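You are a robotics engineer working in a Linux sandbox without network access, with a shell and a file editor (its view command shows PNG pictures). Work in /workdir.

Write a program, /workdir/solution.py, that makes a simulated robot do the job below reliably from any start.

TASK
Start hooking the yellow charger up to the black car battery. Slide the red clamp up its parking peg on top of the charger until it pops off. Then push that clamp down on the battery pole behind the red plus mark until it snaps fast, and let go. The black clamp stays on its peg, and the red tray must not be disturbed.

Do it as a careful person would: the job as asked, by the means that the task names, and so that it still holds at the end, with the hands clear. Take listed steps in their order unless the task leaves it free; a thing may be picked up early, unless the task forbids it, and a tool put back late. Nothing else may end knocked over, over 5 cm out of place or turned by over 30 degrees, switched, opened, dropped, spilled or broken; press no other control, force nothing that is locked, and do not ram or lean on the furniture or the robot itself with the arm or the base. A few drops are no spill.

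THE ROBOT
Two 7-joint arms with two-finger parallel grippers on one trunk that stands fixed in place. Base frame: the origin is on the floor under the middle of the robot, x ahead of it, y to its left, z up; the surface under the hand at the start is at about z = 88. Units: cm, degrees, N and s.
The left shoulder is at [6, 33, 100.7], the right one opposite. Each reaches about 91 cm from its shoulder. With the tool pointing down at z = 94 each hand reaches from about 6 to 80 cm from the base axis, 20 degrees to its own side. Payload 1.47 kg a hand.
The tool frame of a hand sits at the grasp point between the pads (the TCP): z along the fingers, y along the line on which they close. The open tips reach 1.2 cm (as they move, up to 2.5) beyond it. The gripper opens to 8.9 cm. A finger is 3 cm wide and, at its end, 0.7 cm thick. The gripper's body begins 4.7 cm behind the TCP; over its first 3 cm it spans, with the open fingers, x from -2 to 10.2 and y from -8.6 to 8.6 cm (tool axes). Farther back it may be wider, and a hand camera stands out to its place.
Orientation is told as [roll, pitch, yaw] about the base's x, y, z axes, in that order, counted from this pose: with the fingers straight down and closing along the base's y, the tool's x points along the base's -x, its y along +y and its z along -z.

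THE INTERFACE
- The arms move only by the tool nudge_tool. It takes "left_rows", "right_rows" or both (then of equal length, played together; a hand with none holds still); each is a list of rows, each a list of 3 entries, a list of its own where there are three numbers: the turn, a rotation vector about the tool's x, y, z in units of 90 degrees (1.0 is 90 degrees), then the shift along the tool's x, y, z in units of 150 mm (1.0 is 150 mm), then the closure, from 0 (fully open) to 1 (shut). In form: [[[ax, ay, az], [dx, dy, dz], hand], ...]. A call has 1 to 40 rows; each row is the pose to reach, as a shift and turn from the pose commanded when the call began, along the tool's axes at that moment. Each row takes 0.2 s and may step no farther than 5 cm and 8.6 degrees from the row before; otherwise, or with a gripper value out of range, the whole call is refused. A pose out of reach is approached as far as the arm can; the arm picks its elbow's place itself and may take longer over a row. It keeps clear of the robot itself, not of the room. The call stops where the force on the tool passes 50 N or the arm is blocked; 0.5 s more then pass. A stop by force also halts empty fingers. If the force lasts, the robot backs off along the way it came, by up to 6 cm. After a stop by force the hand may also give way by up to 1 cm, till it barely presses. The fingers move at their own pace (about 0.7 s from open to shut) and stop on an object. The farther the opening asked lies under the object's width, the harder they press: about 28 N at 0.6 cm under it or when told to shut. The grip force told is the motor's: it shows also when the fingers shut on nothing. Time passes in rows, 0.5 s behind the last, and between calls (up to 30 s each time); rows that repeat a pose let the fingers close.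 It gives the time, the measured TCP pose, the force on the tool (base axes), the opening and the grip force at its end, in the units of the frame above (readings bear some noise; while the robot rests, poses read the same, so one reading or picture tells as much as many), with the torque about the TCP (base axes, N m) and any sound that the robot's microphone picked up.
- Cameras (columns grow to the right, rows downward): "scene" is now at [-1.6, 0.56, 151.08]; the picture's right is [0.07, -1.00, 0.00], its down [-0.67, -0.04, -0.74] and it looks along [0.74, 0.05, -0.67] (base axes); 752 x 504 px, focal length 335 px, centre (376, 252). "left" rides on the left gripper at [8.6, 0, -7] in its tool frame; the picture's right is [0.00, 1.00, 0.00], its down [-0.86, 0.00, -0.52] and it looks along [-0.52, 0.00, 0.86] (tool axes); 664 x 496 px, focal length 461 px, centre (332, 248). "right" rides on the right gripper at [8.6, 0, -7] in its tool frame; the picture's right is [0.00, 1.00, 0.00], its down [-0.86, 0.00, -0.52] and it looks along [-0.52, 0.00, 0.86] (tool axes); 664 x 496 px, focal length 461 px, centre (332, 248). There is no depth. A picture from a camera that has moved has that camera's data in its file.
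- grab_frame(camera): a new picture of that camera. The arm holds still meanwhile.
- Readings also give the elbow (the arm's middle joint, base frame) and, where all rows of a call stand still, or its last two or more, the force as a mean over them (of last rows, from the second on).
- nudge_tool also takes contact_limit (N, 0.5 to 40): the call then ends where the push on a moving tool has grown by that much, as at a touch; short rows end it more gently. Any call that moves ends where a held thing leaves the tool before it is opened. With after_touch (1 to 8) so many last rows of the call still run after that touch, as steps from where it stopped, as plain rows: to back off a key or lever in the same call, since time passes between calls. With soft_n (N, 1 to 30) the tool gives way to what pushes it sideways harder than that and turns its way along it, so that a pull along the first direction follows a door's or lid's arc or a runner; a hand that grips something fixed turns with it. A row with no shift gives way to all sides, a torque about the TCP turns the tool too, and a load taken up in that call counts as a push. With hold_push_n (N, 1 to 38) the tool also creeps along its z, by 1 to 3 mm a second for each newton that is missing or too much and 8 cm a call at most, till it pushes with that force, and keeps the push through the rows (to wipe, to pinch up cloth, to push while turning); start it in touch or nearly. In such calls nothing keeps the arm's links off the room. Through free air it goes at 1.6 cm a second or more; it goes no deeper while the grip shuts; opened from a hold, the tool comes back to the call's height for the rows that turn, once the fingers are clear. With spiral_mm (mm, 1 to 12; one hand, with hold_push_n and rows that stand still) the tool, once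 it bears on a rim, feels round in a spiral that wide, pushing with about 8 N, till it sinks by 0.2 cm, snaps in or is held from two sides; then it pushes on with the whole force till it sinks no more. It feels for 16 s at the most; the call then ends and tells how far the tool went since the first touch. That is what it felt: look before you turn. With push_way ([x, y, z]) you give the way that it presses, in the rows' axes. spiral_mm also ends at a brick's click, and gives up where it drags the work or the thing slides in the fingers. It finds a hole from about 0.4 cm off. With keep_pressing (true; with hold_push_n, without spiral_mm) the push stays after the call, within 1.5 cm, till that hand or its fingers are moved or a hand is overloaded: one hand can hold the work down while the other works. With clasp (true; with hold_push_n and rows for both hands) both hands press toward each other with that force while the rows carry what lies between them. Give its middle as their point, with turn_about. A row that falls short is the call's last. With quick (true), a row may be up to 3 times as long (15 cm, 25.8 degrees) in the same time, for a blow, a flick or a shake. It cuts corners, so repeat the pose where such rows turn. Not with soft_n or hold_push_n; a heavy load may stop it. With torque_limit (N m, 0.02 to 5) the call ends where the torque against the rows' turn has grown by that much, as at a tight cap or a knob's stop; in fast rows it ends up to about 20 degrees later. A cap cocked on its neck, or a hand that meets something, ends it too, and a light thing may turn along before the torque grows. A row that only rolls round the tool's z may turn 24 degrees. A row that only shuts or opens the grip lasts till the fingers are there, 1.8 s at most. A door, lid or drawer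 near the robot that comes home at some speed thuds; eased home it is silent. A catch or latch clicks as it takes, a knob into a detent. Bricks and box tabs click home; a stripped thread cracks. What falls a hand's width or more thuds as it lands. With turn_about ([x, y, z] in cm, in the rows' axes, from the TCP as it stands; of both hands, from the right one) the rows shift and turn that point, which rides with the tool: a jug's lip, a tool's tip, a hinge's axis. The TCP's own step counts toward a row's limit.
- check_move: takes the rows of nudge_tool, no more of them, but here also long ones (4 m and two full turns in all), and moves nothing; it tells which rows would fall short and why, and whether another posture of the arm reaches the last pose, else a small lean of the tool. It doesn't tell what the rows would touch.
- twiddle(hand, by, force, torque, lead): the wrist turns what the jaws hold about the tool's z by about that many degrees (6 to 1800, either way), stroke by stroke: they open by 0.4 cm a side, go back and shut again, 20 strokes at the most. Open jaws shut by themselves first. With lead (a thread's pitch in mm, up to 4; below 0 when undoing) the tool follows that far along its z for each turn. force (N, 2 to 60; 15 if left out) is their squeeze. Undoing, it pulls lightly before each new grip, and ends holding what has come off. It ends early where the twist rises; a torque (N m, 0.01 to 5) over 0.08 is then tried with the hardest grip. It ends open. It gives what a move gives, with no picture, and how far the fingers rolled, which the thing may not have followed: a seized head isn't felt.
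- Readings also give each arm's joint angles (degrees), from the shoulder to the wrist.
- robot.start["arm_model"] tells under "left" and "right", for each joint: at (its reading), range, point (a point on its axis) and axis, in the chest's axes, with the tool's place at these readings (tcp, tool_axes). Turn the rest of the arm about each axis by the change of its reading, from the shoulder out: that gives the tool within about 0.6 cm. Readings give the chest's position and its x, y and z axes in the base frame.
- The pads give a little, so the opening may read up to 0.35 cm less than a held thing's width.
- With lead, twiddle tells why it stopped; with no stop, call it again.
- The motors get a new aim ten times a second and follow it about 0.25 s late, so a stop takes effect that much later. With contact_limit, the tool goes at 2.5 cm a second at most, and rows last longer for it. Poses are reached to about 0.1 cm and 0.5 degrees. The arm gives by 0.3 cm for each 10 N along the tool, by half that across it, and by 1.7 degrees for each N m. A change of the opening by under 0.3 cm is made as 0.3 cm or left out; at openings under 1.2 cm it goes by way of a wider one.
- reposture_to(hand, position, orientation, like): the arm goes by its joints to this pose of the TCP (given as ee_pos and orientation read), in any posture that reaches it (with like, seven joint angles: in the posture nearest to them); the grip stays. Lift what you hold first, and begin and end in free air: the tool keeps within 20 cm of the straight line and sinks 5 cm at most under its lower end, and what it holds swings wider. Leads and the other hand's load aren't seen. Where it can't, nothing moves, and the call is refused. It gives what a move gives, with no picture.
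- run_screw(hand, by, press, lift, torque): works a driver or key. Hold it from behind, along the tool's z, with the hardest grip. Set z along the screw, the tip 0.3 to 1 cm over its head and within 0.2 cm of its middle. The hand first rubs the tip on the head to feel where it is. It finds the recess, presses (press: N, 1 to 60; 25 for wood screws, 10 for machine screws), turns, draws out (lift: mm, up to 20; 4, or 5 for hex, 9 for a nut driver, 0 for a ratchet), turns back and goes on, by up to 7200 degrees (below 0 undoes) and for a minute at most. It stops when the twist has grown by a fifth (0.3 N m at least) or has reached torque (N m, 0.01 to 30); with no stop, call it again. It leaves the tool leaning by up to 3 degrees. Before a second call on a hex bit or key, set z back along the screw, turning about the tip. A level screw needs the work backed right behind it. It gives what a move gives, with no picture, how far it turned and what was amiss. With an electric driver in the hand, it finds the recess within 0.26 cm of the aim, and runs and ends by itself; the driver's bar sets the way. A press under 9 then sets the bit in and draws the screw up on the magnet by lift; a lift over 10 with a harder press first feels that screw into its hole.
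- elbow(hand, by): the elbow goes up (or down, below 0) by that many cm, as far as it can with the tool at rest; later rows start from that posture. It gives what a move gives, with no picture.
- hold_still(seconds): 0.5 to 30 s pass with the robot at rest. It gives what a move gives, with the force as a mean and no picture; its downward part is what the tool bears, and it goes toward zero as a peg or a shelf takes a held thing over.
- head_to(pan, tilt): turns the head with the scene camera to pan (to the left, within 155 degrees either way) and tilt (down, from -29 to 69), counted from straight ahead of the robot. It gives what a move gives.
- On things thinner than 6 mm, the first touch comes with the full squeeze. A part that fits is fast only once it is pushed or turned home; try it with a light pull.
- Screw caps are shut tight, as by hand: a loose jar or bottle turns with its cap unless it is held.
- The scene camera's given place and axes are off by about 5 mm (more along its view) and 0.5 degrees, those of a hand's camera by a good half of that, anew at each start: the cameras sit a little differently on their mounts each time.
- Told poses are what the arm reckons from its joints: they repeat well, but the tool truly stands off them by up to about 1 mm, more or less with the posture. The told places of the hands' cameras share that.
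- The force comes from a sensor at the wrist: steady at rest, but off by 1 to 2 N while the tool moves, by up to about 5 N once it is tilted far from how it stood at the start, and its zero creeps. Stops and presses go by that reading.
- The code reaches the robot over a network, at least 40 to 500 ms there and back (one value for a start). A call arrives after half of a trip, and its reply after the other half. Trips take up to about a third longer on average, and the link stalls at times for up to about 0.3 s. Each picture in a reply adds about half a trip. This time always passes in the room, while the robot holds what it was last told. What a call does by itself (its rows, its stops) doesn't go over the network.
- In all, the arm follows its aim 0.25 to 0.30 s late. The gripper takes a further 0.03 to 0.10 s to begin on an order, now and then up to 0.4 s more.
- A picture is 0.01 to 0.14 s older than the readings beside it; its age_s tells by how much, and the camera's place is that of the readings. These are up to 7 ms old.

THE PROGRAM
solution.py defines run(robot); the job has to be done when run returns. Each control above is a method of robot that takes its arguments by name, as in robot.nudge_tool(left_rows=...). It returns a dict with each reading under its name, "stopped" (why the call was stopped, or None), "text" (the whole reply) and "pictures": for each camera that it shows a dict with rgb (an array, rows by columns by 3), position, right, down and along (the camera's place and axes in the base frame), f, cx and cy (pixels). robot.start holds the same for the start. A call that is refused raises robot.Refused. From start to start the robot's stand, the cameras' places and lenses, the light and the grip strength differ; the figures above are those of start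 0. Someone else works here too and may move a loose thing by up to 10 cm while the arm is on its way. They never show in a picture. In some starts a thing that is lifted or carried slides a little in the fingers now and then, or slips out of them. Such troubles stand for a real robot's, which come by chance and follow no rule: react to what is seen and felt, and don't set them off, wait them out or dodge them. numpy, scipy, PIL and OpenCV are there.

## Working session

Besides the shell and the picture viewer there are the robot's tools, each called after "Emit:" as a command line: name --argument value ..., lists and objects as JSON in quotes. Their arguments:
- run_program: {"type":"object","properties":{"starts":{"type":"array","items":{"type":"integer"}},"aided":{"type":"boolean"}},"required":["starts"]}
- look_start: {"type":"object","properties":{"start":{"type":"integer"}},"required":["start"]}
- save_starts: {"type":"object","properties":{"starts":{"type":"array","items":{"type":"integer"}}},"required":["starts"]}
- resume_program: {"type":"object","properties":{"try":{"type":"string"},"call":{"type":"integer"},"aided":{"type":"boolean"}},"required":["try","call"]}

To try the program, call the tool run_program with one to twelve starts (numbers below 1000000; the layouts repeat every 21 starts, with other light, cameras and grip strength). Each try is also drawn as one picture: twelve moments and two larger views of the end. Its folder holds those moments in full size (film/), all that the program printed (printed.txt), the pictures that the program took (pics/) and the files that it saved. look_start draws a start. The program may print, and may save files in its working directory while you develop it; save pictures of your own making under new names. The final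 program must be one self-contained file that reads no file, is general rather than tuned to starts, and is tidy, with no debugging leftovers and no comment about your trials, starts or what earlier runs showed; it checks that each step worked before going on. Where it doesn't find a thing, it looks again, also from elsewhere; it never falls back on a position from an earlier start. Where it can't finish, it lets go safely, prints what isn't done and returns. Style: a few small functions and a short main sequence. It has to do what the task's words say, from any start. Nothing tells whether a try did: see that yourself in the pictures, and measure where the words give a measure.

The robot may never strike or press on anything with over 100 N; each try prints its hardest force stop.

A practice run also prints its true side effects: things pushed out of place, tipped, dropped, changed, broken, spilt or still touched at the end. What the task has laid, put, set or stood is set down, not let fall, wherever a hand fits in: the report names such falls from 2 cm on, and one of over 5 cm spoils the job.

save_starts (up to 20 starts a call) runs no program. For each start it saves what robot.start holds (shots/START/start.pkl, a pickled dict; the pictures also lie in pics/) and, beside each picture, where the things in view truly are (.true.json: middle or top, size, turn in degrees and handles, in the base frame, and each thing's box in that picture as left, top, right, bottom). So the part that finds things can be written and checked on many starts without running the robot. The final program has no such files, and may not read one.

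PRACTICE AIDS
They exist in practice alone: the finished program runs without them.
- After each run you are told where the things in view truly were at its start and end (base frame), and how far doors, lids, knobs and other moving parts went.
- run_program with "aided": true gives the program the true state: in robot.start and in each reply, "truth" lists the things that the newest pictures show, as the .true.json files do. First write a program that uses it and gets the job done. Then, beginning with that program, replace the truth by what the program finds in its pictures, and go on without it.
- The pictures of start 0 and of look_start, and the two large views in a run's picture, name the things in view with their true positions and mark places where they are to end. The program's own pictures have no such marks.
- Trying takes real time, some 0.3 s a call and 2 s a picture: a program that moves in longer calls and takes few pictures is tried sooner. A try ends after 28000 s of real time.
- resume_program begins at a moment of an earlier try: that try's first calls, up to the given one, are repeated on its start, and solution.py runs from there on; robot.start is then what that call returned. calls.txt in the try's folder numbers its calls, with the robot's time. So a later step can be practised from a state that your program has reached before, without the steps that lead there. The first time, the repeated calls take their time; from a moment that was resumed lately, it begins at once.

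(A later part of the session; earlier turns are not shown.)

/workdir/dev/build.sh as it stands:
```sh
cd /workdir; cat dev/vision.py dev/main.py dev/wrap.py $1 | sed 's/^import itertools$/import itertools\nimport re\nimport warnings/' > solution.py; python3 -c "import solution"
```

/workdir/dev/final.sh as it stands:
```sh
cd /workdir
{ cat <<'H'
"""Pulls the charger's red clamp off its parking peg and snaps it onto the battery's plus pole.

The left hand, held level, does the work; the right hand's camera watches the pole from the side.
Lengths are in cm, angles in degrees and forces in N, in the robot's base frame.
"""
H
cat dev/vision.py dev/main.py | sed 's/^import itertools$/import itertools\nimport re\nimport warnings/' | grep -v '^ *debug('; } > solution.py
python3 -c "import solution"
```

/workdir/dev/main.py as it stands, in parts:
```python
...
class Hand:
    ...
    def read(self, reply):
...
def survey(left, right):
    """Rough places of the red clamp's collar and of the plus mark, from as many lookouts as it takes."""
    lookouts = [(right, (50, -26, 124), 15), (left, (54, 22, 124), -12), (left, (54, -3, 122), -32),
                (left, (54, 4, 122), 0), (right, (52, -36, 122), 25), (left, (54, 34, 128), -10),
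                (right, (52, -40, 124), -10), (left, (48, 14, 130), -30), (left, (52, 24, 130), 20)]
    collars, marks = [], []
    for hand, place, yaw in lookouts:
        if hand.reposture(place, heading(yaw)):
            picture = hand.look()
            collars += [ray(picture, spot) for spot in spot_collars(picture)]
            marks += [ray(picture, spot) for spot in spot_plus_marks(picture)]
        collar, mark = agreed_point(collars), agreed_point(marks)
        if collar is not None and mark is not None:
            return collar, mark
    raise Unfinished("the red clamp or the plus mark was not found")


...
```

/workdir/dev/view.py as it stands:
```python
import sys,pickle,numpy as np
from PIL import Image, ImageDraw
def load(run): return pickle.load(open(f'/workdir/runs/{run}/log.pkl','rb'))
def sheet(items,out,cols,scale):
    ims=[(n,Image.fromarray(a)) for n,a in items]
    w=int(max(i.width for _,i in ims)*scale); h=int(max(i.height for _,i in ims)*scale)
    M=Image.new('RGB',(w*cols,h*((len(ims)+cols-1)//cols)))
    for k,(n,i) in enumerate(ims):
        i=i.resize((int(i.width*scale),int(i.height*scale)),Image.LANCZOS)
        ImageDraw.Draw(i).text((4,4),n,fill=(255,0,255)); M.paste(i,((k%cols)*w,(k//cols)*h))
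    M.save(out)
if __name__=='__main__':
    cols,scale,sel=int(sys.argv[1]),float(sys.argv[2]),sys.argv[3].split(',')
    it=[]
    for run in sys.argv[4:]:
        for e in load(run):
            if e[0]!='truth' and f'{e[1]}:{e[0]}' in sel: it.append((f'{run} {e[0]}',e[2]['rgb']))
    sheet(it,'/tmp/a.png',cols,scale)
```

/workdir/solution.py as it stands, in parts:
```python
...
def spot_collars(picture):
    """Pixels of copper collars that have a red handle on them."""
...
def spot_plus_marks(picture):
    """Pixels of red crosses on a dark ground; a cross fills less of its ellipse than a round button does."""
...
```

Emit:
run_program --starts '[0,1,2,3,4,23]' --aided true

```text
start 0: the program ran to its end; ended at 19 s after 12 calls; force stops 0; side effects: none; picture: runs/045_start0/film.png
truly, at the start (base frame, cm): plus clamp peg middle [79.6, 12.0, 108.0], turned -90.0 degrees; battery plus pole middle [68.6, -21.0, 106.5], turned -90.0 degrees; minus clamp middle [79.6, 4.0, 113.3], turned -90.0 degrees; parts tray middle [42.6, 32.0, 89.5], turned -86.0 degrees
truly, at the end (base frame, cm): battery plus pole middle [68.6, -21.0, 106.5], turned -90.0 degrees; minus clamp middle [79.6, 4.0, 113.3], turned -90.0 degrees; parts tray middle [42.6, 32.0, 89.5], turned -86.0 degrees; plus clamp middle [79.6, 12.0, 113.3], turned -90.0 degrees; charger mode switch middle [68.0, 24.0, 97.5], turned to 0.0 degrees (shut 0.0, open 120.0); plus lead middle [75.4, -2.9, 113.0]; load test key middle [67.7, 6.0, 94.2], slid to -0.0 (shut 0.0, open 0.4)
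truly, parts that move: charger mode switch turns from 0 (shut) to 120 (open) degrees: 0 at the start, 0 to 0 on the way, 0 at the end; load test key slides from 0 (shut) to 4 (open) mm: -0 at the start, -0 to -0 on the way, -0 at the end; ignition key slides from 0 (shut) to 4 (open) mm: -0 at the start, -0 to -0 on the way, -0 at the end; chamber air valve turns from 0 (shut) to 90 (open) degrees: -0 at the start, -0 to -0 on the way, -0 at the end; spark chamber hood turns from 0 (shut) to 88 (open) degrees: -0 at the start, -0 to -0 on the way, -0 at the end
Not done: the red clamp is not known to be fast on the plus pole, as the red clamp or the plus mark was not found.

start 1: the program ran to its end; ended at 21 s after 12 calls; force stops 0; side effects: none; picture: runs/045_start1/film.png
truly, at the start (base frame, cm): battery plus pole middle [73.6, -16.0, 106.5], turned -90.0 degrees; minus clamp middle [84.6, 9.0, 113.3], turned -90.0 degrees; parts tray middle [47.6, 37.0, 89.5], turned -86.0 degrees
truly, at the end (base frame, cm): plus clamp peg middle [84.6, 17.0, 108.0], turned -90.0 degrees; battery plus pole middle [73.6, -16.0, 106.5], turned -90.0 degrees; minus clamp middle [84.6, 9.0, 113.3], turned -90.0 degrees; parts tray middle [47.6, 37.0, 89.5], turned -86.0 degrees; spark plug box middle [82.4, 22.5, 151.5], turned -91.0 degrees; plus clamp middle [84.6, 17.0, 113.3], turned -90.0 degrees; spark plug box middle [82.6, 27.6, 151.5], turned -90.0 degrees; charger mode switch middle [73.0, 29.0, 97.5], turned to 0.0 degrees (shut 0.0, open 120.0); plus lead middle [80.4, 2.1, 113.0]; spark plug box middle [82.7, 42.6, 151.5], turned -91.0 degrees; spark plug box middle [88.5, 22.5, 151.5], turned -93.0 degrees; spark plug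 box middle [88.6, 27.5, 151.5], turned -93.0 degrees; load test key middle [72.7, 11.0, 94.2], slid to -0.0 (shut 0.0, open 0.4); spark plug box middle [88.8, 32.4, 151.5], turned -87.0 degrees; spark plug box middle [82.4, 47.6, 151.5], turned -92.0 degrees; spark plug box middle [88.6, 37.7, 151.5], turned -87.0 degrees
truly, parts that move: charger mode switch turns from 0 (shut) to 120 (open) degrees: 0 at the start, 0 to 0 on the way, 0 at the end; load test key slides from 0 (shut) to 4 (open) mm: -0 at the start, -0 to -0 on the way, -0 at the end; chamber air valve turns from 0 (shut) to 90 (open) degrees: -0 at the start, -0 to -0 on the way, -0 at the end; spark chamber hood turns from 0 (shut) to 88 (open) degrees: -0 at the start, -0 to -0 on the way, -0 at the end; ignition key slides from 0 (shut) to 4 (open) mm: -0 at the start, -0 to -0 on the way, -0 at the end
Not done: the red clamp is not known to be fast on the plus pole, as the red clamp or the plus mark was not found.

start 2: the program ran to its end; ended at 22 s after 12 calls; force stops 0; side effects: none; picture: runs/045_start2/film.png
truly, at the start (base frame, cm): battery plus pole middle [68.6, -16.0, 106.5], turned -90.0 degrees; minus clamp middle [79.6, 9.0, 113.3], turned -90.0 degrees; parts tray middle [42.6, 37.0, 89.5], turned -86.0 degrees
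truly, at the end (base frame, cm): plus clamp peg middle [79.6, 17.0, 108.0], turned -90.0 degrees; battery plus pole middle [68.6, -16.0, 106.5], turned -90.0 degrees; minus clamp middle [79.6, 9.0, 113.3], turned -90.0 degrees; parts tray middle [42.6, 37.0, 89.5], turned -86.0 degrees; plus clamp middle [79.6, 17.0, 113.3], turned -90.0 degrees; plus lead middle [75.4, 2.2, 113.0]; charger mode switch middle [68.0, 29.0, 97.5], turned to 0.0 degrees (shut 0.0, open 120.0); load test key middle [67.7, 11.0, 94.2], slid to -0.0 (shut 0.0, open 0.4); minus lead middle [82.1, -3.1, 112.9]
truly, parts that move: charger mode switch turns from 0 (shut) to 120 (open) degrees: 0 at the start, 0 to 0 on the way, 0 at the end; load test key slides from 0 (shut) to 4 (open) mm: -0 at the start, -0 to -0 on the way, -0 at the end; spark chamber hood turns from 0 (shut) to 88 (open) degrees: -0 at the start, -0 to -0 on the way, -0 at the end; chamber air valve turns from 0 (shut) to 90 (open) degrees: -0 at the start, -0 to -0 on the way, -0 at the end; ignition key slides from 0 (shut) to 4 (open) mm: -0 at the start, -0 to -0 on the way, -0 at the end
Not done: the red clamp is not known to be fast on the plus pole, as the red clamp or the plus mark was not found.

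start 3: the program ran to its end; ended at 22 s after 12 calls; force stops 0; side effects: none; picture: runs/045_start3/film.png
truly, at the start (base frame, cm): plus clamp peg middle [79.6, 12.0, 108.0], turned -90.0 degrees; battery plus pole middle [68.6, -21.0, 106.5], turned -90.0 degrees; minus clamp middle [79.6, 4.0, 113.3], turned -90.0 degrees; parts tray middle [42.6, 32.0, 89.5], turned -86.0 degrees; chamber air valve middle [59.0, 60.4, 101.8], turned to -0.0 degrees (shut 0.0, open 90.0)
truly, at the end (base frame, cm): plus clamp peg middle [79.6, 12.0, 108.0], turned -90.0 degrees; battery plus pole middle [68.6, -21.0, 106.5], turned -90.0 degrees; minus clamp middle [79.6, 4.0, 113.3], turned -90.0 degrees; parts tray middle [42.6, 32.0, 89.5], turned -86.0 degrees; plus clamp middle [79.6, 12.0, 113.3], turned -90.0 degrees; charger mode switch middle [68.0, 24.0, 97.5], turned to 0.0 degrees (shut 0.0, open 120.0); plus lead middle [75.4, -2.9, 113.0]; load test key middle [67.7, 6.0, 94.2], slid to -0.0 (shut 0.0, open 0.4)
truly, parts that move: chamber air valve turns from 0 (shut) to 90 (open) degrees: -0 at the start, -0 to -0 on the way, -0 at the end; charger mode switch turns from 0 (shut) to 120 (open) degrees: 0 at the start, 0 to 0 on the way, 0 at the end; load test key slides from 0 (shut) to 4 (open) mm: -0 at the start, -0 to -0 on the way, -0 at the end; ignition key slides from 0 (shut) to 4 (open) mm: -0 at the start, -0 to -0 on the way, -0 at the end; spark chamber hood turns from 0 (shut) to 88 (open) degrees: -0 at the start, -0 to -0 on the way, -0 at the end
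Not done: the red clamp is not known to be fast on the plus pole, as the red clamp or the plus mark was not found.

start 4: the program ran to its end; ended at 16 s after 12 calls; force stops 0; side effects: none; picture: runs/045_start4/film.png
truly, at the start (base frame, cm): battery plus pole middle [73.6, -16.0, 106.5], turned -90.0 degrees; minus clamp middle [84.6, 9.0, 113.3], turned -90.0 degrees; parts tray middle [47.6, 37.0, 89.5], turned -86.0 degrees
truly, at the end (base frame, cm): plus clamp peg middle [84.6, 17.0, 108.0], turned -90.0 degrees; battery plus pole middle [73.6, -16.0, 106.5], turned -90.0 degrees; minus clamp middle [84.6, 9.0, 113.3], turned -90.0 degrees; parts tray middle [47.6, 37.0, 89.5], turned -86.0 degrees; spark plug box middle [82.4, 22.5, 151.5], turned -91.0 degrees; plus clamp middle [84.6, 17.0, 113.3], turned -90.0 degrees; spark plug box middle [82.6, 27.6, 151.5], turned -90.0 degrees; charger mode switch middle [73.0, 29.0, 97.5], turned to 0.0 degrees (shut 0.0, open 120.0); plus lead middle [80.4, 2.2, 113.0]; spark plug box middle [82.7, 42.7, 151.5], turned -91.0 degrees; spark plug box middle [88.5, 22.5, 151.5], turned -93.0 degrees; spark plug box middle [88.6, 27.5, 151.5], turned -93.0 degrees; load test key middle [72.7, 11.0, 94.2], slid to -0.0 (shut 0.0, open 0.4); spark plug box middle [88.8, 32.4, 151.5], turned -87.0 degrees; spark plug box middle [82.3, 47.6, 151.5], turned -92.0 degrees; spark plug box middle [88.6, 37.7, 151.5], turned -87.0 degrees
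truly, parts that move: charger mode switch turns from 0 (shut) to 120 (open) degrees: 0 at the start, 0 to 0 on the way, 0 at the end; load test key slides from 0 (shut) to 4 (open) mm: -0 at the start, -0 to -0 on the way, -0 at the end; chamber air valve turns from 0 (shut) to 90 (open) degrees: -0 at the start, -0 to -0 on the way, -0 at the end; spark chamber hood turns from 0 (shut) to 88 (open) degrees: -0 at the start, -0 to -0 on the way, -0 at the end; ignition key slides from 0 (shut) to 4 (open) mm: -0 at the start, -0 to -0 on the way, -0 at the end
Not done: the red clamp is not known to be fast on the plus pole, as the red clamp or the plus mark was not found.

start 23: the program ran to its end; ended at 19 s after 12 calls; force stops 0; side effects: none; picture: runs/045_start23/film.png
truly, at the start (base frame, cm): plus clamp peg middle [79.6, 17.0, 108.0], turned -90.0 degrees; battery plus pole middle [68.6, -16.0, 106.5], turned -90.0 degrees; minus clamp middle [79.6, 9.0, 113.3], turned -90.0 degrees; parts tray middle [42.6, 37.0, 89.5], turned -86.0 degrees
truly, at the end (base frame, cm): plus clamp peg middle [79.6, 17.0, 108.0], turned -90.0 degrees; battery plus pole middle [68.6, -16.0, 106.5], turned -90.0 degrees; minus clamp middle [79.6, 9.0, 113.3], turned -90.0 degrees; parts tray middle [42.6, 37.0, 89.5], turned -86.0 degrees; plus clamp middle [79.6, 17.0, 113.3], turned -90.0 degrees; plus lead middle [75.4, 2.1, 113.0]; charger mode switch middle [68.0, 29.0, 97.5], turned to 0.0 degrees (shut 0.0, open 120.0); load test key middle [67.7, 11.0, 94.2], slid to -0.0 (shut 0.0, open 0.4); minus lead middle [82.1, -3.1, 112.9]
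truly, parts that move: charger mode switch turns from 0 (shut) to 120 (open) degrees: 0 at the start, 0 to 0 on the way, 0 at the end; load test key slides from 0 (shut) to 4 (open) mm: -0 at the start, -0 to -0 on the way, -0 at the end; spark chamber hood turns from 0 (shut) to 88 (open) degrees: -0 at the start, -0 to -0 on the way, -0 at the end; chamber air valve turns from 0 (shut) to 90 (open) degrees: -0 at the start, -0 to -0 on the way, -0 at the end; ignition key slides from 0 (shut) to 4 (open) mm: -0 at the start, -0 to -0 on the way, -0 at the end
Not done: the red clamp is not known to be fast on the plus pole, as the red clamp or the plus mark was not found.
```

```bash
cd /workdir && sh dev/build.sh && cat > /tmp/e.py <<'E'
import sys,pickle,glob; sys.path.insert(0,'/workdir')
import numpy as np
from solution import *
for d in sorted(glob.glob('runs/045_*'))+['runs/042_start11','runs/044_start62','runs/044_start65']:
    L=pickle.load(open(d+'/log.pkl','rb'))
    print(d,[(e[1][0],np.round(e[3][e[1]+'_ee_pos'])[:2].astype(int).tolist(),len(spot_collars(e[2])),len(spot_plus_marks(e[2]))) for e in L if e[0]=='survey'])
E
python3 /tmp/e.py; python3 dev/view.py 6 0.5 left:survey 045_start0 045_start1 045_start2
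```

```text
runs/045_start0 [('l', [54, 22], 1, 0), ('l', [54, -3], 0, 1), ('l', [54, 4], 1, 0), ('l', [54, 34], 1, 0), ('l', [48, 14], 1, 1), ('l', [52, 24], 1, 0)]
runs/045_start1 [('l', [54, 22], 1, 0), ('l', [54, -3], 0, 1), ('l', [54, 4], 1, 1), ('l', [54, 34], 1, 0), ('l', [48, 14], 1, 1), ('l', [52, 24], 1, 0)]
runs/045_start2 [('l', [54, 22], 1, 0), ('l', [54, -3], 0, 1), ('l', [54, 4], 1, 0), ('l', [54, 34], 1, 0), ('l', [48, 14], 1, 1), ('l', [52, 24], 1, 0)]
runs/045_start23 [('l', [54, 22], 1, 0), ('l', [54, -3], 0, 1), ('l', [54, 4], 1, 0), ('l', [54, 34], 1, 0), ('l', [48, 14], 1, 1), ('l', [52, 24], 1, 0)]
runs/045_start3 [('l', [54, 22], 1, 0), ('l', [54, -3], 0, 1), ('l', [54, 4], 1, 0), ('l', [54, 34], 1, 0), ('l', [48, 14], 1, 0), ('l', [52, 24], 1, 0)]
runs/045_start4 [('l', [54, 22], 1, 0), ('l', [54, -3], 0, 1), ('l', [54, 4], 1, 1), ('l', [54, 34], 1, 0), ('l', [48, 14], 1, 0), ('l', [52, 24], 1, 0)]
runs/042_start11 [('r', [50, -26], 1, 1), ('l', [54, 22], 1, 0), ('l', [54, -3], 0, 1), ('r', [50, -26], 0, 1), ('l', [54, 22], 0, 0), ('l', [54, -3], 0, 1), ('l', [54, 4], 0, 0), ('r', [52, -36], 0, 1), ('l', [54, 34], 0, 0), ('r', [52, -40], 0, 0), ('l', [48, 14], 0, 0), ('l', [52, 24], 1, 0)]
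runs/044_start62 [('l', [54, 22], 1, 0), ('l', [54, -3], 0, 1), ('l', [54, 4], 1, 0), ('r', [52, -36], 1, 1)]
runs/044_start65 [('r', [50, -26], 1, 1), ('l', [54, -3], 0, 1), ('l', [54, 4], 1, 0)]
```

View /tmp/a.png

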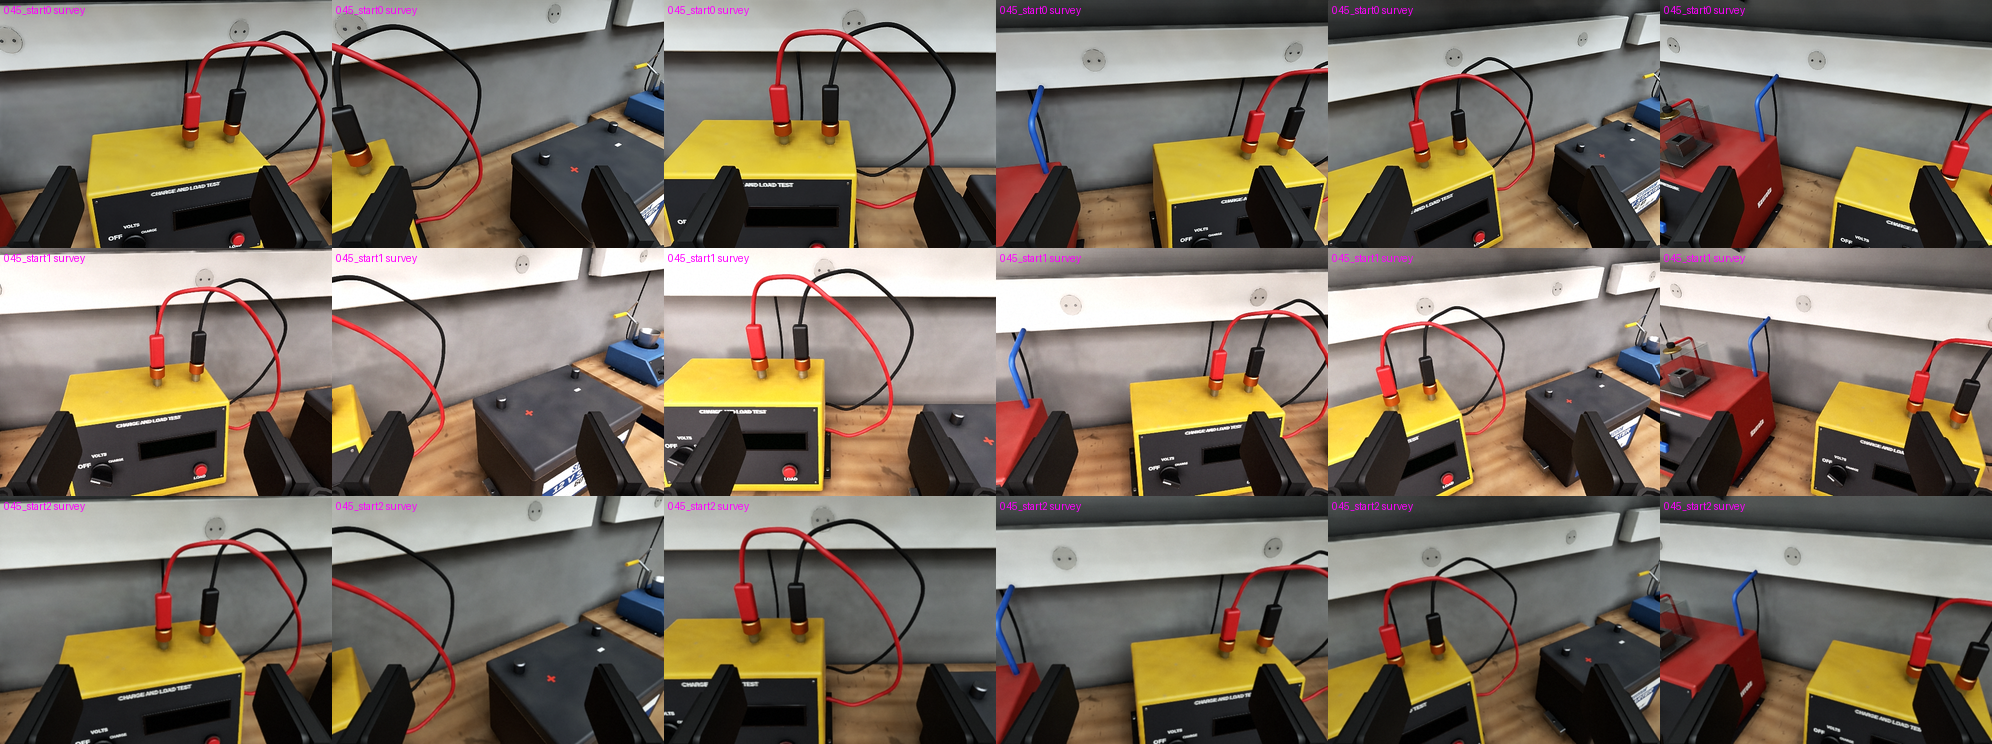

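```bash
cd /workdir && python3 - <<'E'
m=open('dev/main.py').read()
m=m.replace('''                (right, (52, -40, 124), -10), (left, (48, 14, 130), -30), (left, (52, 24, 130), 20)]''','''                (right, (52, -40, 124), -10), (left, (48, 14, 130), -30), (right, (50, -23, 126), 5),
                (left, (52, 24, 130), 20)]''')
open('dev/main.py','w').write(m)
E
sh dev/final.sh; python3 -m pyflakes solution.py 2>&1 | head; awk 'length>120' solution.py; grep -n 'debug\|open(\|pickle\|truth' solution.py; wc -l solution.py; sed -n '1,25p;195,520p' solution.py
```

```text
python3.13: No module named pyflakes
560 solution.py
"""Pulls the charger's red clamp off its parking peg and snaps it onto the battery's plus pole.

The left hand, held level, does the work; the right hand's camera watches the pole from the side.
Lengths are in cm, angles in degrees and forces in N, in the robot's base frame.
"""
import itertools
import re
import warnings

import cv2
import numpy as np
from scipy.optimize import least_squares
from scipy.spatial.transform import Rotation

UP = np.array([0.0, 0.0, 1.0])

# Shapes of the parts, in cm. A clamp's place is the middle of its collar's underside, a pole's the middle of its top.
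COLLAR_RADIUS, COLLAR_HEIGHT, COLLAR_BEVEL = 1.44, 2.0, 0.2
CLAMP_LENGTH, HANDLE_WIDTH, HANDLE_DEPTH, HANDLE_ROUNDING = 8.3, 2.58, 1.7, 0.4
POLE_RADIUS, POLE_HEIGHT, POLE_CHAMFER = 0.9, 2.0, 0.2


# ---------------------------------------------------------------- geometry

def unit(vector):

def fit_pole(picture, guess, plane, reach):
    return best_place(picture, pole_image(picture), lambda at: pole_outlines(picture, at), guess, plane, reach)


def fit_clamp(picture, guess, axes, plane, reach):
    return best_place(picture, clamp_image(picture), lambda at: clamp_outlines(picture, at, axes), guess, plane, reach)


def fit_held_clamp(picture, jaws, axes, twist):
    """Like fit_clamp, for a clamp that may have slid and swung between flat jaws: (score, place, lean in degrees)."""
    def fit(lean):
        along, _, across = (turned(axes[:, 1], lean) @ axes).T
        leaning = turned(axes[:, 1], lean) @ turned(UP, twist) @ axes
        score, place = fit_clamp(picture, jaws - 6 * along, leaning, (along, across / 2), 3.4)
        return score - abs(lean) / 1000, place, lean  # a slight lean is likelier than a strong one

    rough = max(map(fit, range(-40, 41, 4)), key=lambda found: found[0])[2]
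    return max(map(fit, rough + np.arange(-3, 3.1, 0.75)), key=lambda found: found[0])


# ---------------------------------------------------------------- the arms

FINGERS_DOWN = np.diag([-1.0, 1.0, -1.0])
POSTURES = {"left": np.array([20.0, 20, 0, 110, 0, -30, 0]),  # joint angles that keep the elbows off the bench
            "right": np.array([-20.0, -45, 22, 142, 128, 20, -112])}
OPEN, AJAR, SHUT = 0.0, 0.42, 1.0
FULL_OPENING, FINGER_RANGE = 8.9, 11  # the open jaws' width, and their tips' distance from the hand's camera
GRIP_HEIGHT = 4.2  # of the jaws above the clamp's underside
GRIP_PITCH = 10  # the fingers point down by this much, which keeps the gripper's body off the housings
POLE_YAW = -25  # heading of the left hand at the battery
STIFFNESS = 8.5  # N for each cm by which the level hand is told to go lower than it can


class Unfinished(Exception):
    """The job cannot be taken any further."""


def heading(yaw, pitch=0):
    """Tool axes with the camera on top and the fingers ahead, turned left by yaw and down by pitch."""
    level = np.array([[0.0, 0, 1], [0, -1, 0], [1, 0, 0]])
    return turned(UP, yaw) @ turned(np.array([0.0, 1, 0]), pitch) @ level


class Hand:
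    """One arm, with its latest readings."""

    def __init__(self, robot, side):
        self.robot, self.side, self.closure, self.last_sound = robot, side, OPEN, None
        self.read(robot.start)

    def read(self, reply):
        self.place = np.array(reply[self.side + "_ee_pos"])
        angles = reply[self.side + "_orientation"]
        self.axes = Rotation.from_euler("xyz", angles, degrees=True).as_matrix() @ FINGERS_DOWN
        self.force = np.array(reply[self.side + "_ft_force"])
        self.width = reply[self.side + "_grip_width"]
        self.stopped = reply["stopped"]
        heard = " ".join(line for line in reply["text"].splitlines() if line.startswith("heard"))
        self.last_sound = [self.last_sound, *re.findall("pop|snap", heard)][-1]

    def look(self):
        return self.robot.grab_frame(camera=self.side)["pictures"][self.side]

    def shift(self, way, turn=(0, 0, 0), step=2.0, rest=1, **options):
        """Goes straight on from the commanded pose, by way (base axes) and turn (degrees about the tool's axes)."""
        way, turn = self.axes.T @ way, np.array(turn)
        count = int(np.clip(np.ceil(max(np.linalg.norm(way) / step, np.linalg.norm(turn) / 5)), 1, 40 - rest))
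        shares = np.minimum(1, np.arange(1, count + rest + 1) / count)
        rows = [[(share * turn / 90).tolist(), (share * way / 15).tolist(), self.closure] for share in shares]
        self.read(self.robot.nudge_tool(**{self.side + "_rows": rows}, **options))

    def go(self, place, axes=None, **options):
        turn = np.zeros(3) if axes is None else Rotation.from_matrix(self.axes.T @ axes).as_rotvec(degrees=True)
        self.shift(place - self.place, turn, **options)

    def jaws(self, closure):
        self.closure = closure
        self.shift(np.zeros(3), rest=4)

    def grip(self):
        """Shuts the jaws bit by bit while the hand gives way, so that it centres itself on the handle."""
        widths = np.repeat(HANDLE_WIDTH + np.array([0.7, 0.37, 0.04, -0.3, -0.65]), [3, 3, 6, 4, 2])
        self.closure = SHUT
        rows = [[[0, 0, 0], [0, 0, 0], closure] for closure in [*(1 - widths / FULL_OPENING).tolist(), SHUT, SHUT]]
        self.read(self.robot.nudge_tool(**{self.side + "_rows": rows}, soft_n=1))

    def solve(self, place, axes, like):
        """Joint angles near the given ones that reach the pose, or None."""
        model = self.robot.start["arm_model"][self.side]
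        chest, chest_axes = np.array(self.robot.start["chest position"]), np.array(self.robot.start["chest axes"]).T

        def misfit(angles):
            tool, tool_axes = np.array(model["tcp"]), np.array(model["tool_axes"]).T
            for angle, at, point, axis in reversed(list(zip(angles, model["at"], model["point"], model["axis"]))):
                swing = turned(np.array(axis), angle - at)
                tool, tool_axes = swing @ (tool - point) + point, swing @ tool_axes
            twist = Rotation.from_matrix(chest_axes @ tool_axes @ axes.T).as_rotvec()
            return np.r_[chest + chest_axes @ tool - place, 20 * twist, 0.002 * (angles - like)]

        result = least_squares(misfit, like, bounds=np.array(model["range"]).T + [[2], [-2]])
        return result.x if np.abs(result.fun[:6]).max() < 0.2 else None

    def reposture(self, place, axes):
        """Swings through free air to the pose, with the elbow up; tells whether it got there."""
        angles = self.solve(np.array(place), axes, POSTURES[self.side])
        if angles is None:
            return False
        with warnings.catch_warnings(action="ignore"):  # a level hand has many equally good sets of angles
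            orientation = Rotation.from_matrix(axes @ FINGERS_DOWN).as_euler("xyz", degrees=True)
        try:
            self.read(self.robot.reposture_to(hand=self.side, position=[float(c) for c in place],
                                              orientation=orientation.tolist(), like=angles.tolist()))
        except self.robot.Refused:
            return False
        return np.linalg.norm(self.place - place) < 1


# ---------------------------------------------------------------- looking

def survey(left, right):
    """Rough places of the red clamp's collar and of the plus mark, from as many lookouts as it takes."""
    lookouts = [(right, (50, -26, 124), 15), (left, (54, 22, 124), -12), (left, (54, -3, 122), -32),
                (left, (54, 4, 122), 0), (right, (52, -36, 122), 25), (left, (54, 34, 128), -10),
                (right, (52, -40, 124), -10), (left, (48, 14, 130), -30), (right, (50, -23, 126), 5),
                (left, (52, 24, 130), 20)]
    collars, marks = [], []
    for hand, place, yaw in lookouts:
        if hand.reposture(place, heading(yaw)):
            picture = hand.look()
            collars += [ray(picture, spot) for spot in spot_collars(picture)]
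            marks += [ray(picture, spot) for spot in spot_plus_marks(picture)]
        collar, mark = agreed_point(collars), agreed_point(marks)
        if collar is not None and mark is not None:
            return collar, mark
    raise Unfinished("the red clamp or the plus mark was not found")


def measure(hand, guess, yaw, fit, least):
    """Triangulates an upright part from close up; fit(picture, guess) gives its score and place in one picture."""
    up, side, ahead = heading(yaw).T
    pictures = []
    for back, aside, height in ((12, -5, 8), (9, 4, 7), (8, -2, 9), (14, 2, 10), (10, 0, 6)):
        hand.go(guess - back * ahead + aside * side + height * up, heading(yaw, GRIP_PITCH))
        picture = hand.look()
        if fit(picture, guess)[0] > least:
            pictures.append(picture)
        if len(pictures) >= 2:
            place = guess
            for _ in range(3):
                place, miss = meet([ray(p, project(p, fit(p, place)[1])) for p in pictures])
            if miss < 0.3:
                return place
    return None


def measure_pole(left, mark):
    """The top of the pole behind the plus mark."""
    _, side, ahead = heading(0).T
    guess = mark + 4 * ahead + POLE_HEIGHT * UP
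    pole = measure(left, guess, POLE_YAW, lambda picture, at: fit_pole(picture, at, (side, ahead), 5), 0.4)
    if pole is None:
        raise Unfinished("no pole was found behind the plus mark")
    return pole


def measure_parked_clamp(left, collar):
    """The underside of the clamp; off its peg it may lean a little."""
    up, side, ahead = heading(0).T

    def fit(picture, at):
        fits = [fit_clamp(picture, at, turned(ahead, lean) @ heading(0), (up, side), 2.5) for lean in (0, -10, 10)]
        return max(fits, key=lambda found: found[0])

    clamp = measure(left, collar - COLLAR_HEIGHT / 2 * up, 0, fit, 0.15)
    if clamp is None:
        raise Unfinished("the red clamp was not found standing on the charger")
    return clamp


def watch_pole(right, pole):
    """Sets the right camera square to the left hand's jaws; returns by how much it sees things displaced there."""
    up, _, ahead = heading(POLE_YAW).T
    for swing, back, height in ((90, 20, 7), (80, 21, 9), (100, 22, 11)):
        axes = heading(POLE_YAW + swing)
        right.go(pole - back * axes[:, 2] + height * up, axes)
        score, seen = fit_pole(right.look(), pole, (up, ahead), 2)
        if score > 0.4:
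            return seen - pole
    raise Unfinished("the plus pole could not be seen from the side")


# ---------------------------------------------------------------- the steps

def holds_clamp(hand):
    return hand.closure == SHUT and 0.8 * HANDLE_DEPTH < hand.width < 2.4 * COLLAR_RADIUS


def pull_off_peg(left, collar):
    """Grips the handle and slides it up until it pops; returns how far to the right the left camera sees things."""
    _, side, ahead = heading(0).T
    if not left.reposture(collar - 15 * ahead + 10 * UP, heading(0, GRIP_PITCH)):
        raise Unfinished("the red clamp is out of reach")
    for higher in (0, 0.7, 1.4):
        clamp = measure_parked_clamp(left, collar)
        picture = left.look()
        squint = (middle_of_fingers(picture) - picture["cx"]) / picture["f"] * FINGER_RANGE
        grip = clamp + (GRIP_HEIGHT + higher) * UP + 0.3 * ahead - squint * side
        left.closure = AJAR
        left.go(grip - 7 * ahead, heading(0, GRIP_PITCH))
        left.go(grip, step=0.7, contact_limit=5)
        if not left.stopped:
            left.go(grip)
            left.grip()
        if holds_clamp(left):
            squint, free = (clamp - left.place) @ side, left.force
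            left.shift(5 * UP, step=0.25)
            if left.last_sound == "pop" or (holds_clamp(left) and np.linalg.norm(left.force - free) < 4):
                return squint
            left.go(grip, step=0.5, contact_limit=5)
        left.jaws(AJAR)
        left.shift(-9 * ahead)
        left.jaws(OPEN)
    raise Unfinished("the red clamp did not come off its peg")


def carry_to_pole(left, pole):
    """Draws the clamp back past the black one, and carries it high so that the lead trails ahead of the knuckles."""
    _, _, ahead = heading(0).T
    for place, yaw in ((left.place - 9 * ahead + 3 * UP, -5), (pole + (GRIP_HEIGHT + 12) * UP, POLE_YAW),
                       (pole + (GRIP_HEIGHT + 4) * UP, POLE_YAW)):
        if holds_clamp(left):
            left.go(place, heading(yaw, GRIP_PITCH))
    return holds_clamp(left)


def straighten(left, right, pole, displaced):
    """Turns the hand until the clamp hangs upright over the pole; returns the way from the jaws to its underside."""
    axes = heading(POLE_YAW)
    for _ in range(4):
        if not holds_clamp(left):
            break
        twist = 0 if left.width > (HANDLE_WIDTH + HANDLE_DEPTH) / 2 else 90
        score, seen, lean = fit_held_clamp(right.look(), left.place + displaced, axes, twist)
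        if score < 0.15:
            left.shift(2 * UP)
            continue
        hang = seen - displaced - left.place
        if abs(lean) <= 2:
            return hang
        upright = turned(axes[:, 1], -lean)
        hang = upright @ hang
        left.go(pole + 4 * UP - hang, upright @ left.axes)
    return None


def press_home(left, free):
    """Pushes straight down, ever harder, until the clamp snaps, then takes the load off; free is the unloaded force."""
    spot, axes = left.place, left.axes
    for _ in range(14):
        load = (left.force - free) @ UP
        if left.last_sound == "snap" or load > 37:
            break
        stroke = 0.4 if load < 21 else (39 - load) / STIFFNESS  # short strokes stall under a heavy load
        left.go(np.r_[spot[:2], left.place[2] - stroke], axes, step=0.25)
        if left.stopped:
            break
    for _ in range(8):
        if (left.force - free) @ UP > 3:
            left.go(left.place + (left.force - free) / [80, 80, 18], axes, step=0.4)
    return left.last_sound == "snap"


def push_on_pole(left, right, pole, displaced):
    """Sets the clamp on the pole and pushes it home, trying close around the measured spot if it won't take."""
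    _, side, ahead = heading(POLE_YAW).T
    for aside, beyond in ((0, 0), (0.3, 0), (-0.3, 0), (0, 0.3), (0, -0.3), (0, 0), (0.55, 0), (-0.55, 0)):
        hang = straighten(left, right, pole, displaced)
        if hang is None:
            return False
        seat = pole + aside * side + beyond * ahead - hang
        left.go(seat + 2 * UP, step=1)
        left.go(seat + 1 * UP, step=0.3)
        free = left.force
        left.go(seat - 1.2 * UP, step=0.15, contact_limit=4)
        if left.stopped and press_home(left, free):
            return True
        left.shift(4 * UP, step=1)
    return False


def let_go(left, pole):
    """Opens, backs off the handle and leaves the lead's loop by its open side, so that no knuckle hooks it."""
    up, side, ahead = heading(POLE_YAW).T
    left.jaws(AJAR)
    left.go(pole + GRIP_HEIGHT * up - 5 * ahead, heading(POLE_YAW, GRIP_PITCH), step=0.7)
    left.shift(-2 * ahead - 9 * side + 4 * up, step=1)
    for _ in range(3):
        start = left.place
        left.shift(-12 * ahead + 3 * up, step=0.5, contact_limit=4)
        if not left.stopped:
            return
        left.go(start - 4 * side + 3 * up, step=1)


def set_aside(left, peg):
    """Stands the clamp, held or dangling from the hand by its lead, on the charger beside its peg, and backs off."""
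    up, side, ahead = heading(0).T
    spot = peg - 7 * side + 2 * ahead - POLE_HEIGHT * up
    for _ in range(3):
        left.go(np.r_[left.place[:2], spot[2] + 18])
        left.go(spot - 11 * ahead + 18 * up, heading(0, GRIP_PITCH), step=1.2)
        left.go(spot + 18 * up, step=1, rest=5)
        left.go(spot + (GRIP_HEIGHT - 1) * up, step=0.4, contact_limit=6)
        if holds_clamp(left):
            left.jaws(OPEN)
        else:
            left.shift(0.8 * up)
            left.jaws(OPEN)
            left.shift(2.5 * side, step=0.5)  # brings the lead out from behind the right pad
        left.shift(-20 * ahead, step=0.6, contact_limit=6)
        if spot_collars(left.look()):
            return


def stands_on_pole(right, pole, displaced):
```

```bash
cd /workdir && sed -i 's/^STIFFNESS = 8.5 .*/STIFFNESS = 8.5  # N of push for each cm that a level hand is sent down against something firm/' dev/main.py && sh dev/final.sh && sed -n '518,560p' solution.py && md5sum solution.py
```

```text
def stands_on_pole(right, pole, displaced):
    """Whether the right camera sees the clamp upright on the pole."""
    axes = heading(POLE_YAW)
    for _ in range(3):
        score, seen = fit_clamp(right.look(), pole + displaced, axes, axes.T[::2], 2)
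        height, _, depth = (seen - displaced - pole) @ axes
        if score > 0.2 and abs(height) < 1.2 and abs(depth) < 0.7:
            return True
        right.shift(-2 * axes[:, 2] + UP)
    return False


def hook_up(left, right):
    """Peg to pole; a clamp that slips or won't snap is stood on the charger and taken afresh."""
    collar, mark = survey(left, right)
    peg = collar - COLLAR_HEIGHT / 2 * UP
    for _ in range(3):
        pole = measure_pole(left, mark)
        displaced = watch_pole(right, pole)
        squint = pull_off_peg(left, collar)
        pole = pole - squint * heading(POLE_YAW)[:, 1]
        if carry_to_pole(left, pole) and push_on_pole(left, right, pole, displaced):
            let_go(left, pole)
        if left.last_sound == "snap":
            break
        set_aside(left, peg)
        collar, mark = survey(left, right)
        if np.linalg.norm(collar - peg) > 16:
            raise Unfinished("the red clamp has fallen")
    if left.last_sound != "snap" or not stands_on_pole(right, pole, displaced):
        raise Unfinished("it was not heard to snap and seen to stand there")
    right.shift(-8 * right.axes[:, 2] + 8 * UP)


def run(robot):
    left, right = Hand(robot, "left"), Hand(robot, "right")
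    try:
        hook_up(left, right)
        print("The red clamp is fast on the plus pole.")
    except (Unfinished, robot.Refused) as trouble:
        print(f"Not done: the red clamp is not known to be fast on the plus pole, as {trouble}.")
15d10dabb0deb4089d3e7601f471fbc5  solution.py
```

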